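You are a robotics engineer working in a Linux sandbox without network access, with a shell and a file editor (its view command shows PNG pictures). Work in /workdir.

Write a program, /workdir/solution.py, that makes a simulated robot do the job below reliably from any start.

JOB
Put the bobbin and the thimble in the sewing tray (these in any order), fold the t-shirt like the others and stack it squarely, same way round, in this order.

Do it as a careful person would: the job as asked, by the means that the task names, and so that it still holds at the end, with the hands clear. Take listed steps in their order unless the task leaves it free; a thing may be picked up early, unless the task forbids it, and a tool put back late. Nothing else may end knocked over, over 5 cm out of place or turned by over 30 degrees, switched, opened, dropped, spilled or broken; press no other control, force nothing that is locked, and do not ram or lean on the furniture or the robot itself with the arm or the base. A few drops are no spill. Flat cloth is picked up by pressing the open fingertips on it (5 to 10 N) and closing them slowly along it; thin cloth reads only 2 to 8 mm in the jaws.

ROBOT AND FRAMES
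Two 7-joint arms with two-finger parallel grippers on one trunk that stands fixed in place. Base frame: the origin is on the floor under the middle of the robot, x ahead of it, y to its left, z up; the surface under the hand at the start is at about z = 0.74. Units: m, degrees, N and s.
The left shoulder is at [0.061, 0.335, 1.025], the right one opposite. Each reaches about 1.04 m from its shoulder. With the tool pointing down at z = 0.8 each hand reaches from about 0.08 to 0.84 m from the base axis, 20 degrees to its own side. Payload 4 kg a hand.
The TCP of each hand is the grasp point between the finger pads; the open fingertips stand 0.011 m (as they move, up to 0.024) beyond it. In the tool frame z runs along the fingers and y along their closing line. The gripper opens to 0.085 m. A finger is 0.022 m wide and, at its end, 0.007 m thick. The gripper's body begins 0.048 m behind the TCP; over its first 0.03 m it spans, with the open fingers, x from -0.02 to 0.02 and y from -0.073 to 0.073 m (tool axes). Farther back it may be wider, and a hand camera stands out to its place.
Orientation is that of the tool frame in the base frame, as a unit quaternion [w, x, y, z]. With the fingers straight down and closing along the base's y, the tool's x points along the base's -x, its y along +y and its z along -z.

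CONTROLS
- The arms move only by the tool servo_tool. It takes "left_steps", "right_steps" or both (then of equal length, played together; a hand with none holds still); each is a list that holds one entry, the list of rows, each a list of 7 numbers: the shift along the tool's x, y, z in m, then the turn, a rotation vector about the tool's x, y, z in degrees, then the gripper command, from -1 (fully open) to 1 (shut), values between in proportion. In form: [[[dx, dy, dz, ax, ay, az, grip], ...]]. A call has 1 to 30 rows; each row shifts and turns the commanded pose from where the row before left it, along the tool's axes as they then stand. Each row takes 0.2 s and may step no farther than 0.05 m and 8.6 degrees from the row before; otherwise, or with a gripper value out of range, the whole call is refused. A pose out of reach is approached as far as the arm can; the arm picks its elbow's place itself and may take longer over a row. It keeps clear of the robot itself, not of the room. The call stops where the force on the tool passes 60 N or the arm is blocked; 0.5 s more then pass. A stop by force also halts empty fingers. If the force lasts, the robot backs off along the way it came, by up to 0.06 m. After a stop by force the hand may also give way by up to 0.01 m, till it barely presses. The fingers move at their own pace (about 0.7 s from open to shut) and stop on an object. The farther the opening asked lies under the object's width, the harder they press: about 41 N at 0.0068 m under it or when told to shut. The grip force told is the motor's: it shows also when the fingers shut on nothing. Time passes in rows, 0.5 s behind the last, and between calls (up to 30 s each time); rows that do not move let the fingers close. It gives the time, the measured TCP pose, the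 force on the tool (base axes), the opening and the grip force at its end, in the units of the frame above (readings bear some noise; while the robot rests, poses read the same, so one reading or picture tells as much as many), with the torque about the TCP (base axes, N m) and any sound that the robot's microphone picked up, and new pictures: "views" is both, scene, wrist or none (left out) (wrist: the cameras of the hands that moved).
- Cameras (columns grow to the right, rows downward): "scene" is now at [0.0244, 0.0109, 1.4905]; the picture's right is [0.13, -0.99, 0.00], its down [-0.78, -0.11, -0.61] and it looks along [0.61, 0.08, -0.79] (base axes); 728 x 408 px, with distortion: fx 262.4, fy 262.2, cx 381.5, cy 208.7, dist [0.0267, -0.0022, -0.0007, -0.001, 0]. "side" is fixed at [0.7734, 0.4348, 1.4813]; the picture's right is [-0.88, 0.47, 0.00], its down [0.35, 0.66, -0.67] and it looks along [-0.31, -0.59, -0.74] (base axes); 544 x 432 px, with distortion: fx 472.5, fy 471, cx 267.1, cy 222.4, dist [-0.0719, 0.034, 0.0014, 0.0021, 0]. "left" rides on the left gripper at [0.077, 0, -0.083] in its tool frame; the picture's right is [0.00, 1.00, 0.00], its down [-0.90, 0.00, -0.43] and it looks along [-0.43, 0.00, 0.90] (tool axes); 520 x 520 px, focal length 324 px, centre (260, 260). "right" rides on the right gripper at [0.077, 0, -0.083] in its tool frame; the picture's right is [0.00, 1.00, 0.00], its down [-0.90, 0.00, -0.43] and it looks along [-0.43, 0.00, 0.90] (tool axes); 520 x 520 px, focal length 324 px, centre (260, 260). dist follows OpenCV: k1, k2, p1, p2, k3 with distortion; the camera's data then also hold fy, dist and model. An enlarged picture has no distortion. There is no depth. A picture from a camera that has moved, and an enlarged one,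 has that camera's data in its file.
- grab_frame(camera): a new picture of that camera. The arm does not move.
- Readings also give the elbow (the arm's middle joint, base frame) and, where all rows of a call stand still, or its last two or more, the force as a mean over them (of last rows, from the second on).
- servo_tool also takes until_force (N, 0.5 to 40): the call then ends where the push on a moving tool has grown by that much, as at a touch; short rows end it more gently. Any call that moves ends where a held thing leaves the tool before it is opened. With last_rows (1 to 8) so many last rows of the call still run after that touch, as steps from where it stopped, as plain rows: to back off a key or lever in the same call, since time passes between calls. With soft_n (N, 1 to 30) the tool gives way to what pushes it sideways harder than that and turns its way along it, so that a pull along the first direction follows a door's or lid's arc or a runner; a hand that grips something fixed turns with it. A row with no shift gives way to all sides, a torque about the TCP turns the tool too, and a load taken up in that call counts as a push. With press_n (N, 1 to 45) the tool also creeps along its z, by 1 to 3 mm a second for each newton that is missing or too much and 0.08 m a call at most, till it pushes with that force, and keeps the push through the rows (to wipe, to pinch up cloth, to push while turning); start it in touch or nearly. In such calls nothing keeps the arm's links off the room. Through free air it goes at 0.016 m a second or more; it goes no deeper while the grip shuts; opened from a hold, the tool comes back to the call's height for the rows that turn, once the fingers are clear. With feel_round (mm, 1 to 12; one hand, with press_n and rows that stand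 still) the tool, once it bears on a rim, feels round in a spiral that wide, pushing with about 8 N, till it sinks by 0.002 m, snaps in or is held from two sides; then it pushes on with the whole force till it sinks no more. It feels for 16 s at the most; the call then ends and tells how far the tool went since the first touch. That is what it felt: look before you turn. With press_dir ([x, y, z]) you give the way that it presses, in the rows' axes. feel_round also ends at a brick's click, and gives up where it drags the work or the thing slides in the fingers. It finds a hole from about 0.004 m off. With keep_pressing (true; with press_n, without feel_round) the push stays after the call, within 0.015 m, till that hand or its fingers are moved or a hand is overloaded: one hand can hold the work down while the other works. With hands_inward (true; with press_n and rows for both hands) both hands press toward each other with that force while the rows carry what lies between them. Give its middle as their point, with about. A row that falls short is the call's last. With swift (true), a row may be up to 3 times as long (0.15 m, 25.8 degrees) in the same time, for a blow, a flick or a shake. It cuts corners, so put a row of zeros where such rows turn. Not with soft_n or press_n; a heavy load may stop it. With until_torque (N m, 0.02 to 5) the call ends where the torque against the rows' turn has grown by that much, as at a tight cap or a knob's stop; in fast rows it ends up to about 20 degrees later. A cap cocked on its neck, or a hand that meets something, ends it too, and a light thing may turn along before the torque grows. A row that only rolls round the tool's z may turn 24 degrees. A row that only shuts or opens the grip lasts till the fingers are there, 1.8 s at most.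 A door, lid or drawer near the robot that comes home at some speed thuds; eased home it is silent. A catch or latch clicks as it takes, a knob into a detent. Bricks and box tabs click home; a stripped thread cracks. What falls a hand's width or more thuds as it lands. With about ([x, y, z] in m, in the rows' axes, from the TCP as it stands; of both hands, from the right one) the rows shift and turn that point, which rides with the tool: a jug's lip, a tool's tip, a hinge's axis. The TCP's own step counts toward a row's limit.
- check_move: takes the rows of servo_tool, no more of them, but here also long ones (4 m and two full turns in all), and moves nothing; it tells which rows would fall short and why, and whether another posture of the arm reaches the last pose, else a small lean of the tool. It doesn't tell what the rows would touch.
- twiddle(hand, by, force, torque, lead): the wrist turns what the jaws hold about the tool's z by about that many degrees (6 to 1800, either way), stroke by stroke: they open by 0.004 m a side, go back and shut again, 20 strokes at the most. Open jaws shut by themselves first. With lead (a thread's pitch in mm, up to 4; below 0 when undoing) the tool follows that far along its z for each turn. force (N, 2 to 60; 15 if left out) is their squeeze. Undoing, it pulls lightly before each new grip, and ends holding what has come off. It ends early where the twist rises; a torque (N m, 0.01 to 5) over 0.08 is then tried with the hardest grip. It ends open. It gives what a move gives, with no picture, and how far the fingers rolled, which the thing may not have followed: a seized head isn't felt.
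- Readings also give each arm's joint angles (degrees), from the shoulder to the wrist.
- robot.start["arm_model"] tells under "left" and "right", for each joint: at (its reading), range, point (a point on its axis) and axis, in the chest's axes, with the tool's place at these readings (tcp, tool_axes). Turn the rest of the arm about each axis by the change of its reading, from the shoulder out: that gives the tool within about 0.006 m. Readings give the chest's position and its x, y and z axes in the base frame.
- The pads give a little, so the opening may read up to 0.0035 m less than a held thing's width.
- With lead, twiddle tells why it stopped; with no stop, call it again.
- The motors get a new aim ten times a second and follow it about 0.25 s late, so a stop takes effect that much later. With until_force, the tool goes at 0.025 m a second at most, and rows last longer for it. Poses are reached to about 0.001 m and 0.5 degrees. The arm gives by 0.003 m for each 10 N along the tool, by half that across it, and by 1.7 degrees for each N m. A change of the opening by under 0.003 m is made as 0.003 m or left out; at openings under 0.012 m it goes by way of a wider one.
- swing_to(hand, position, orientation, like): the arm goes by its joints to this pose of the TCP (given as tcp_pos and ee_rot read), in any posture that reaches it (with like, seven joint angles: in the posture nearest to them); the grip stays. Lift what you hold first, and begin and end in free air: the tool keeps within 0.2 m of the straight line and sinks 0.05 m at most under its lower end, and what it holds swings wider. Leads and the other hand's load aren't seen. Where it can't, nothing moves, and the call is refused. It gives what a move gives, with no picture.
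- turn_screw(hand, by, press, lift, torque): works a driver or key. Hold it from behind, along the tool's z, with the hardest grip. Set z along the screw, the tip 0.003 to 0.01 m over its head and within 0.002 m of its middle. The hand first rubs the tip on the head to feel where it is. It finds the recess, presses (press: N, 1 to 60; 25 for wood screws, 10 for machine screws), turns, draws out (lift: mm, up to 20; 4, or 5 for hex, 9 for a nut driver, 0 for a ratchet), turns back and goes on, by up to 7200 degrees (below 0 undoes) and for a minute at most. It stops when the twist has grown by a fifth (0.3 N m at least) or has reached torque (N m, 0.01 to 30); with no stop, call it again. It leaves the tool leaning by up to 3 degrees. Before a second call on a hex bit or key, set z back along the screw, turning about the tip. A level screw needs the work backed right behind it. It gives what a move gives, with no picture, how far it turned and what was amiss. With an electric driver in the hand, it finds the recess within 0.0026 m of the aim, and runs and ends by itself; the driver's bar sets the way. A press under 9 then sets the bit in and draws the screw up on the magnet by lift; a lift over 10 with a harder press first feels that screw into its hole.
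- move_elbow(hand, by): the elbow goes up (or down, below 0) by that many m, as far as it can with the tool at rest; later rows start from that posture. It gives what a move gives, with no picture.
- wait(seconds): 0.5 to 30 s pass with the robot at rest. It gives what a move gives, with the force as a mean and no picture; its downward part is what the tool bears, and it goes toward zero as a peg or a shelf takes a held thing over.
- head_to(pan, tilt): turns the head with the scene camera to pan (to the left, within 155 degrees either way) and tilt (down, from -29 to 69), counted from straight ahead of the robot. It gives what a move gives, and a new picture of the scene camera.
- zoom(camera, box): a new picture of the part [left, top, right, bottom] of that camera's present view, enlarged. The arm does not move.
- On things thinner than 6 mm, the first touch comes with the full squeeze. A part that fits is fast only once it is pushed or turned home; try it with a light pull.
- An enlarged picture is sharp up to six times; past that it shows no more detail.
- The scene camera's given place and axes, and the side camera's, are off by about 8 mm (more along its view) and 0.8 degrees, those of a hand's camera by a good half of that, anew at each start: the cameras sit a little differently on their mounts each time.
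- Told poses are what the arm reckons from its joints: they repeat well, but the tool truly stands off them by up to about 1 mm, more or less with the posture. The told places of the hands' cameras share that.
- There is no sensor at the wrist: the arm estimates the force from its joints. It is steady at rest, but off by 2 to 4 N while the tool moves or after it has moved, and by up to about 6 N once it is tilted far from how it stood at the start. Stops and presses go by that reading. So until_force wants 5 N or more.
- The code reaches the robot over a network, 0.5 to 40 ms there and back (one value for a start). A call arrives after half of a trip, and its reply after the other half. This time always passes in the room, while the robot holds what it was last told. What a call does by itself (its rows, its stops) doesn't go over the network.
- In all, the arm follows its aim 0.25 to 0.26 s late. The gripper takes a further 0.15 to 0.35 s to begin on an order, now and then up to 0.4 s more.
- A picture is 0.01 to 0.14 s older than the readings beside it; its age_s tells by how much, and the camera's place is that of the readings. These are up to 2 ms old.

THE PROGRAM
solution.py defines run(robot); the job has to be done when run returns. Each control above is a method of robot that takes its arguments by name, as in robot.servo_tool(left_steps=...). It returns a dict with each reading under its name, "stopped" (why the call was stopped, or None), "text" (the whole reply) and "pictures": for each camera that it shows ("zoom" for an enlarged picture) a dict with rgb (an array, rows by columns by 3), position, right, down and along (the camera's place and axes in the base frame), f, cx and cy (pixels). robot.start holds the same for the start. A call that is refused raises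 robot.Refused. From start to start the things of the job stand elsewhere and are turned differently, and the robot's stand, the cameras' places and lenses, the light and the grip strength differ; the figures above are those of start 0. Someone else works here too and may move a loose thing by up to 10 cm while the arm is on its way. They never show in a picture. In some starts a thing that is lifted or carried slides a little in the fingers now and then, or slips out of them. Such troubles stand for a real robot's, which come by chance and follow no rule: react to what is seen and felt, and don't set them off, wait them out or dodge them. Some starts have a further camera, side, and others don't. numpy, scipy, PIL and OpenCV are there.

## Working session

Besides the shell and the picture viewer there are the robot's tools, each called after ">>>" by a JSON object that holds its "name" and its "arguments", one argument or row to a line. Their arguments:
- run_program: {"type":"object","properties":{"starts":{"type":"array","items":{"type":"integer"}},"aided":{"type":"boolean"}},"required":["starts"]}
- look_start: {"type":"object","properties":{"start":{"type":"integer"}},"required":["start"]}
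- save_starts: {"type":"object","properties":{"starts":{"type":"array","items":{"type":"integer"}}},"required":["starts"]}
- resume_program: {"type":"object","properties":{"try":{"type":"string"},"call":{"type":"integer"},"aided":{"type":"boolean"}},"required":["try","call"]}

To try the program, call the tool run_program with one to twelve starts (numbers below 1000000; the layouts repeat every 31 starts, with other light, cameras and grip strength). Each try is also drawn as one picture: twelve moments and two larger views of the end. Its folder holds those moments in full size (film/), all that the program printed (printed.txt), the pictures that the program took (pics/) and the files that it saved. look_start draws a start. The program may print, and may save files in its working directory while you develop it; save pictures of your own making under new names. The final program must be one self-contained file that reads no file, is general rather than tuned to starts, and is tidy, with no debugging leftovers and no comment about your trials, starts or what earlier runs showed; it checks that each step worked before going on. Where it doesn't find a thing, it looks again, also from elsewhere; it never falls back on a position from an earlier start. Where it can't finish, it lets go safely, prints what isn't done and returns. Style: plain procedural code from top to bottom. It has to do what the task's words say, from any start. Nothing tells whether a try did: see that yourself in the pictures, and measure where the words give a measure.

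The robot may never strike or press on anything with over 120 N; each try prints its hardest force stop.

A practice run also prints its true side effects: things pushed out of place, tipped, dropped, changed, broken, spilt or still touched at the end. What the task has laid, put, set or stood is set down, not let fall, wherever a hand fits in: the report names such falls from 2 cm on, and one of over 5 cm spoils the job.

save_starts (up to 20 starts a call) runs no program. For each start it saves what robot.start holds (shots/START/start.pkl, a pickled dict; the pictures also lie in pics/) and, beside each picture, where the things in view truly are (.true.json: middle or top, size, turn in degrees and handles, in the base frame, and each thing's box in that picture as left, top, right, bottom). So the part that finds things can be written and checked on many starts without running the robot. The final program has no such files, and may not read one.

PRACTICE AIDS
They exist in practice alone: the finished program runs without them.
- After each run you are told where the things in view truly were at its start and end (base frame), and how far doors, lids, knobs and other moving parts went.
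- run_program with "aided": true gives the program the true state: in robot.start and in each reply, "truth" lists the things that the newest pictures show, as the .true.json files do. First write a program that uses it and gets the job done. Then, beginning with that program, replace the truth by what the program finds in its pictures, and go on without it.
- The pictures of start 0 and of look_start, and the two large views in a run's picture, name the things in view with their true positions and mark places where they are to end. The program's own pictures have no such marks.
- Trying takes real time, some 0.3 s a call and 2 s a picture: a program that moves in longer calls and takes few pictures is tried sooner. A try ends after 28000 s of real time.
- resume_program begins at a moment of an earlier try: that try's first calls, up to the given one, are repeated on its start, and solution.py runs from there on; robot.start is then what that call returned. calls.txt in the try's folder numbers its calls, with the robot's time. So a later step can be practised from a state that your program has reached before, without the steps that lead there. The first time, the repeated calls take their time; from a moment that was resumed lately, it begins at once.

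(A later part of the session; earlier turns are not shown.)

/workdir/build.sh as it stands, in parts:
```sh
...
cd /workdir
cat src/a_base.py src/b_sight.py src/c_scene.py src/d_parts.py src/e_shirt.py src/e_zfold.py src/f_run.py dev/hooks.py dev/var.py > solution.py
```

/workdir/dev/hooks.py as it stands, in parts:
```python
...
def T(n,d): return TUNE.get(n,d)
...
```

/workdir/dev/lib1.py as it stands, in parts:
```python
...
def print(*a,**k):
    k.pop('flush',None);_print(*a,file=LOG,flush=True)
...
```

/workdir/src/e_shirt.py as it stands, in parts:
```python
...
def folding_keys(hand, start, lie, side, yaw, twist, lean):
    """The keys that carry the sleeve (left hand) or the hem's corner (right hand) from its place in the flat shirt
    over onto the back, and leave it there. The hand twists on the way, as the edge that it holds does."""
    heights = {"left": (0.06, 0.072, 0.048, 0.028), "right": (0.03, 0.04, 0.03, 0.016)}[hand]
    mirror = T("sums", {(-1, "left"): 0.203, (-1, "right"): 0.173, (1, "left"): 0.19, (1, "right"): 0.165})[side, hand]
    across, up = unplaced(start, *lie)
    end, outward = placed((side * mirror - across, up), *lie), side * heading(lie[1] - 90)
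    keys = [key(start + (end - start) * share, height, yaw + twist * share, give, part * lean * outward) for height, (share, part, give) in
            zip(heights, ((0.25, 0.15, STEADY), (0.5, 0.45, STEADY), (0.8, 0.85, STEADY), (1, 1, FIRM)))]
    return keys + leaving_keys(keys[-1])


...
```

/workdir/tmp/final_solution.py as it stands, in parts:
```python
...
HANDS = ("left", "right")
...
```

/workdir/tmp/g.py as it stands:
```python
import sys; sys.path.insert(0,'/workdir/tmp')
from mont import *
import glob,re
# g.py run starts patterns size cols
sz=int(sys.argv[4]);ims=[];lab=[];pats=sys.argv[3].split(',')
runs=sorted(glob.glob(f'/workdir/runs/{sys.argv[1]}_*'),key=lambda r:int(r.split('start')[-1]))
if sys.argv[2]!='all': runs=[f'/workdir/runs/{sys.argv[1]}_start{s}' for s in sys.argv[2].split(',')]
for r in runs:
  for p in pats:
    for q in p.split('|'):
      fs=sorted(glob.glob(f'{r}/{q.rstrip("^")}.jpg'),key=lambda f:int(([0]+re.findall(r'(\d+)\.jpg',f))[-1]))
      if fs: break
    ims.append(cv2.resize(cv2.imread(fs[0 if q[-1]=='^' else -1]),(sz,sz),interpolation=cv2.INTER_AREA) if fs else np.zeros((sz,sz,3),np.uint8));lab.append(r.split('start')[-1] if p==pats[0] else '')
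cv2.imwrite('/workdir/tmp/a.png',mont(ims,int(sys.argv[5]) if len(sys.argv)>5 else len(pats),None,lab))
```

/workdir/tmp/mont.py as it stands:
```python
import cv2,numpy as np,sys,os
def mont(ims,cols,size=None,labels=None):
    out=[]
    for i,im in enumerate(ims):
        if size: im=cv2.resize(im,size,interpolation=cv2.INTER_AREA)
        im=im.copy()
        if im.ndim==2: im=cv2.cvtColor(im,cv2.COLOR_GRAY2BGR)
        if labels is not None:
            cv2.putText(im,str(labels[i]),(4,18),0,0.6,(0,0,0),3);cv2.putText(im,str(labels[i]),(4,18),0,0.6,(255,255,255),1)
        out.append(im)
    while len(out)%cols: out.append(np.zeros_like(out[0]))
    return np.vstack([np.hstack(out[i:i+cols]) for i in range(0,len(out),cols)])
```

```bash
cd /workdir; cat > tmp/near.py <<'E'
import sys,glob,re,numpy as np
for d in sorted(glob.glob(f'/workdir/runs/{sys.argv[1]}_start*'),key=lambda r:int(r.split('start')[-1])):
    L=open(d+'/log.txt').read().split('\n')
    i=[k for k,l in enumerate(L) if ' route lay' in l][-1]
    K=np.array([[float(x) for x in t.split(',')] for t in re.findall(r'\(([^)]*)\)',L[i+1 if 'left' in L[i+1] else i+2])])
    lie=re.findall(r'lies \(\S+ \[(.*?)\] (\S+)','\n'.join(L))[0];a=float(lie[1]);p=np.array(lie[0].split(),float)
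    s=[l for l in L if ' side-1 ' in l][-1];m=re.search(r'\(\(\[(.*?)\] (\S+)\)',s);q=np.array(m[1].split(),float);b=float(m[2])
    h=lambda x:np.array([np.cos(np.radians(x)),np.sin(np.radians(x))])
    off=(q+0.24*h(b)-p-0.24*h(a));offh=q-p
    print(d.split('start')[-1],'yaw',((K[[10,11,12,13,14],0]-a+90)%180-90),'lean',[(round(k[1:]@h(a-90)),round(k[1:]@h(a))) for k in K[[10,12,14]]],'off sleeve',(1000*np.array([off@h(a-90),off@h(a)])).round(),'hem %.0f'%(1000*offh@h(a-90)))
E
python3 tmp/near.py 044; python3 tmp/g.py 044 all 'side-1_*' 330 4
```

```text
622 yaw [ 0.2 11.2 22.2 36.2 45.2] lean [(0, 1), (-21, -1), (-35, -6)] off sleeve [-23.  15.] hem -4
623 yaw [ 0.33 11.33 22.33 36.33 45.33] lean [(2, 0), (-21, -1), (-36, -6)] off sleeve [-24.  12.] hem -13
630 yaw [ 0.2 11.2 22.2 36.2 44.2] lean [(-5, -13), (-20, -11), (-36, -16)] off sleeve [-10.   6.] hem 0
631 yaw [-0.3 11.7 22.7 35.7 44.7] lean [(1, 1), (-20, 0), (-45, 0)] off sleeve [-24.   7.] hem -15
632 yaw [-0.28 11.72 22.72 35.72 44.72] lean [(0, 1), (-20, -1), (-36, -8)] off sleeve [-24.  12.] hem -6
638 yaw [-0.31 11.69 22.69 35.69 46.69] lean [(0, -1), (-17, -4), (-16, -16)] off sleeve [-19.  12.] hem -9
639 yaw [-0.28 11.72 22.72 35.72 44.72] lean [(1, 0), (-20, -1), (-36, -7)] off sleeve [-26.  11.] hem -5
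640 yaw [-0.23 10.77 22.77 35.77 44.77] lean [(1, 0), (-20, -1), (-36, -7)] off sleeve [-22.   8.] hem -13
641 yaw [-0.14 10.86 22.86 35.86 44.86] lean [(8, 1), (-18, -2), (-28, -4)] off sleeve [-17.  10.] hem -7
642 yaw [ 0.21 11.21 22.21 35.21 43.21] lean [(0, 0), (-20, -2), (-33, -9)] off sleeve [-15.  10.] hem -7
643 yaw [-0.69 11.31 23.31 37.31 50.31] lean [(15, 1), (-16, -3), (-1, -11)] off sleeve [-12.  13.] hem -2
650 yaw [-1.25 11.75 23.75 36.75 47.75] lean [(-9, 9), (-18, 1), (-2, -11)] off sleeve [-24.   5.] hem -10
```

View /workdir/tmp/a.png

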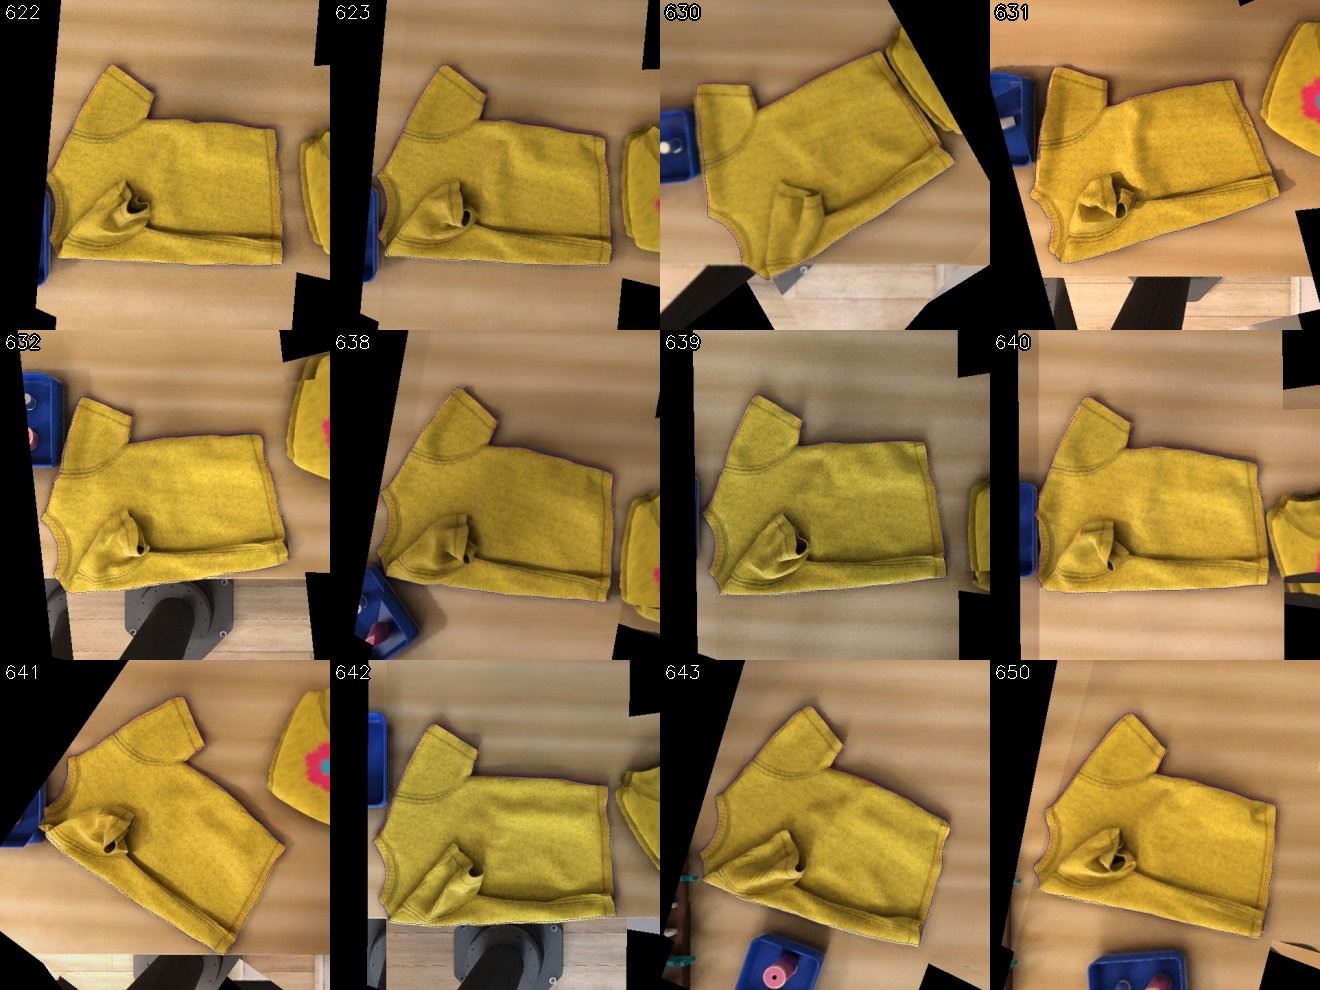

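```bash
cd /workdir; cat > tmp/dome.py <<'E'
import sys,glob,re,cv2,numpy as np
from scipy import ndimage
lut=cv2.applyColorMap(np.arange(256,dtype=np.uint8)[None],cv2.COLORMAP_TURBO)[0].astype(int)
def H(f):
    im=cv2.resize(cv2.imread(f),(140,140),interpolation=cv2.INTER_NEAREST).astype(int)
    return ndimage.median_filter(abs(im[:,:,None]-lut).sum(-1).argmin(-1)*50/255,5)
for run in sys.argv[1:]:
  for d in sorted(glob.glob(f'/workdir/runs/{run}_start*'),key=lambda r:int(r.split('start')[-1])):
    log=open(d+'/log.txt').read()
    if not glob.glob(d+'/endH.jpg'): print(d,'none');continue
    h=H(d+'/endH.jpg')[45:100,42:98]
    c=re.findall(r' check (.*)',log);r=re.findall(r' side1 .*\n.*relief (.*)',log)
    print(run,'%4s'%d.split('start')[-1],'top p5,50,95,max',np.percentile(h,[5,50,95,100]).round().astype(int),'strip',r[-1] if r else '',c[-1][:-15] if c else '',re.search('TUNE (.*)',log)[1].replace("'",'').replace(' ','')[-70:])
E
python3 tmp/dome.py 041 043 044
```

```text
041    0 top p5,50,95,max [16 24 29 32] strip [ 4. 14. 22. 32.]  {film:1,under:0.03,w1:0.021,w2:0.03}
041    1 top p5,50,95,max [11 24 32 38] strip [ 4. 14. 26. 36.]  {film:1,under:0.05,w1:0.021,w2:0.03}
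041    2 top p5,50,95,max [18 22 30 32] strip [ 4. 12. 20. 28.]  {film:1,under:0.03,w1:0.028,w2:0.03}
041    3 top p5,50,95,max [18 20 30 34] strip [ 4. 14. 20. 32.]  {film:1,under:0.05,w1:0.028,w2:0.03}
041    4 top p5,50,95,max [18 26 32 34] strip [ 4. 12. 24. 44.]  {film:1,under:0.03,w1:0.021,w2:0.022}
041    5 top p5,50,95,max [20 25 32 32] strip [ 4.  16.  28.  41.3]  {film:1,under:0.05,w1:0.021,w2:0.022}
041    6 top p5,50,95,max [16 22 28 28] strip [ 4. 14. 26. 38.]  {film:1,under:0.03,w1:0.028,w2:0.022}
041    7 top p5,50,95,max [15 24 30 32] strip [ 4. 14. 30. 40.]  {film:1,under:0.05,w1:0.028,w2:0.022}
041    8 top p5,50,95,max [18 26 30 32] strip [ 4. 14. 22. 34.]  {film:1,under:0.03,w1:0.021,w2:0.026}
041    9 top p5,50,95,max [14 24 32 36] strip [ 2. 14. 26. 36.]  {film:1,under:0.05,w1:0.021,w2:0.026}
041   11 top p5,50,95,max [15 18 20 25] strip [ 4. 12. 20. 30.]  {film:1,under:0.03,w1:0.028,w2:0.026}
/workdir/runs/041_start12 none
043    0 top p5,50,95,max [12 26 34 36] strip [ 4. 16. 28. 44.] ([-0.    -0.012] -3 [0.178 0.152] {shots:(left,),tilt:4,lb:(0.021,0.011,0.001),tw:(0,0),ftw:0}
043    1 top p5,50,95,max [20 24 30 32] strip [ 4. 14. 28. 38.] ([-0.002 -0.01 ] -1 [0.174 0.165] {shots:(left,),tilt:4,lb:(0.025,0.011,0.001),tw:(0,0),ftw:0}
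043    4 top p5,50,95,max [14 22 28 30] strip [ 4. 16. 32. 40.] ([ 0.    -0.012] -2 [0.177 0.155] {shots:(left,),tilt:4,lb:(0.021,0.011,0.001),tw:(57,45),ftw:0}
043    5 top p5,50,95,max [18 25 32 32] strip [ 4. 14. 32. 48.] ([-0.    -0.012] 2 [0.177 0.159] {shots:(left,),tilt:4,lb:(0.025,0.011,0.001),tw:(0,0),ftw:50}
043    6 top p5,50,95,max [20 26 30 31] strip [ 4. 16. 34. 64.] ([ 0.006 -0.009] -1 [0.176 0.157] {shots:(left,),tilt:4,lb:(0.025,0.011,0.001),tw:(57,45),ftw:0}
043    7 top p5,50,95,max [20 28 32 34] strip [ 2. 12. 32. 48.] ([-0.004 -0.006] -5 [0.18  0.153] {shots:(left,),tilt:4,lb:(0.021,0.011,0.001),tw:(25,45),ftw:0}
043    8 top p5,50,95,max [20 24 27 28] strip [ 4. 14. 26. 36.] ([-0.001 -0.008] -2 [0.175 0.162] {shots:(left,),tilt:4,lb:(0.025,0.011,0.001),tw:(25,45),ftw:0}
043    9 top p5,50,95,max [18 25 30 30] strip [ 8. 18. 32. 46.] ([-0.    -0.006] 0 [0.169 0.152] {shots:(left,),tilt:4,lb:(0.021,0.011,0.001),tw:(0,0),ftw:50}
043   13 top p5,50,95,max [20 28 34 36] strip [ 4. 16. 32. 46.] ([-0.004 -0.003] -2 [0.171 0.158] {shots:(left,),tilt:4,lb:(0.021,0.011,0.001),tw:(57,45),ftw:50}
043   15 top p5,50,95,max [22 28 32 34] strip [ 4. 16. 24. 44.] ([0.002 0.003] -5 [0.176 0.152] {shots:(left,),tilt:4,lb:(0.025,0.011,0.001),tw:(57,45),ftw:50}
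043   16 top p5,50,95,max [20 24 28 30] strip [ 4. 14. 26. 48.] ([ 0.    -0.009] -3 [0.173 0.15 ] {shots:(left,),tilt:4,lb:(0.021,0.011,0.001),tw:(25,45),ftw:50}
043   17 top p5,50,95,max [18 24 28 28] strip [ 2. 14. 28. 44.] ([-0.001 -0.007] 1 [0.182 0.162] {shots:(left,),tilt:4,lb:(0.025,0.011,0.001),tw:(25,45),ftw:50}
044  622 top p5,50,95,max [15 24 32 36] strip [ 2. 14. 22. 44.] ([0.006 0.005] -2 [0.178 0.168] {}
044  623 top p5,50,95,max [16 24 30 32] strip [ 2. 14. 28. 48.] ([-0.002  0.002] -1 [0.177 0.164] {}
044  630 top p5,50,95,max [16 22 36 40] strip [ 4. 14. 22. 34.] ([0.004 0.011] 1 [0.174 0.196] {}
044  631 top p5,50,95,max [17 24 32 34] strip [ 4. 16. 34. 42.] ([ 0.003 -0.008] -3 [0.171 0.179] {}
044  632 top p5,50,95,max [16 22 30 30] strip [ 2. 14. 28. 40.] ([0.005 0.006] -2 [0.182 0.174] {}
044  638 top p5,50,95,max [20 25 30 31] strip [ 4. 16. 28. 34.] ([0.005 0.001] -6 [0.177 0.162] {}
044  639 top p5,50,95,max [18 26 32 34] strip [ 4. 14. 26. 38.] ([ 0.003 -0.001] -11 [0.173 0.169] {}
044  640 top p5,50,95,max [14 20 32 34] strip [ 4. 16. 24. 36.] ([0.004 0.017] -1 [0.19 0.19] {}
044  641 top p5,50,95,max [14 21 26 28] strip [ 2. 14. 30. 38.] ([ 0.001 -0.01 ] 11 [0.169 0.182] {}
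044  642 top p5,50,95,max [16 20 26 28] strip [ 4. 14. 22. 32.] ([ 0.001 -0.002] -2 [0.178 0.182] {}
044  643 top p5,50,95,max [16 26 32 34] strip [ 4. 16. 24. 44.] ([0.    0.008] -7 [0.177 0.17 ] {}
044  650 top p5,50,95,max [20 24 34 36] strip [ 4. 14. 28. 38.] ([0.001 0.005] 1 [0.178 0.174] {}
```

```bash
cd /workdir; python3 - <<'E'
def sub(f,a,b,n=1):
    s=open(f).read(); assert s.count(a)>=1,(f,a); open(f,'w').write(s.replace(a,b))
sub('src/e_shirt.py','''T("sums", {(-1, "left"): 0.203, (-1, "right"): 0.173, (1, "left"): 0.19, (1, "right"): 0.165})[side, hand]''','''T("sums", ((0.19, 0.15), (0.185, 0.148)))[side > 0][HANDS.index(hand)]''')
E
cat > dev/var.py <<'E'
VAR={}
def variant(v,known):
    return {'sums':[((0.19,0.15),(0.185,0.148)),((0.2,0.145),(0.197,0.137))][v%2]}
E
./build.sh
```

```text
(no output)
```

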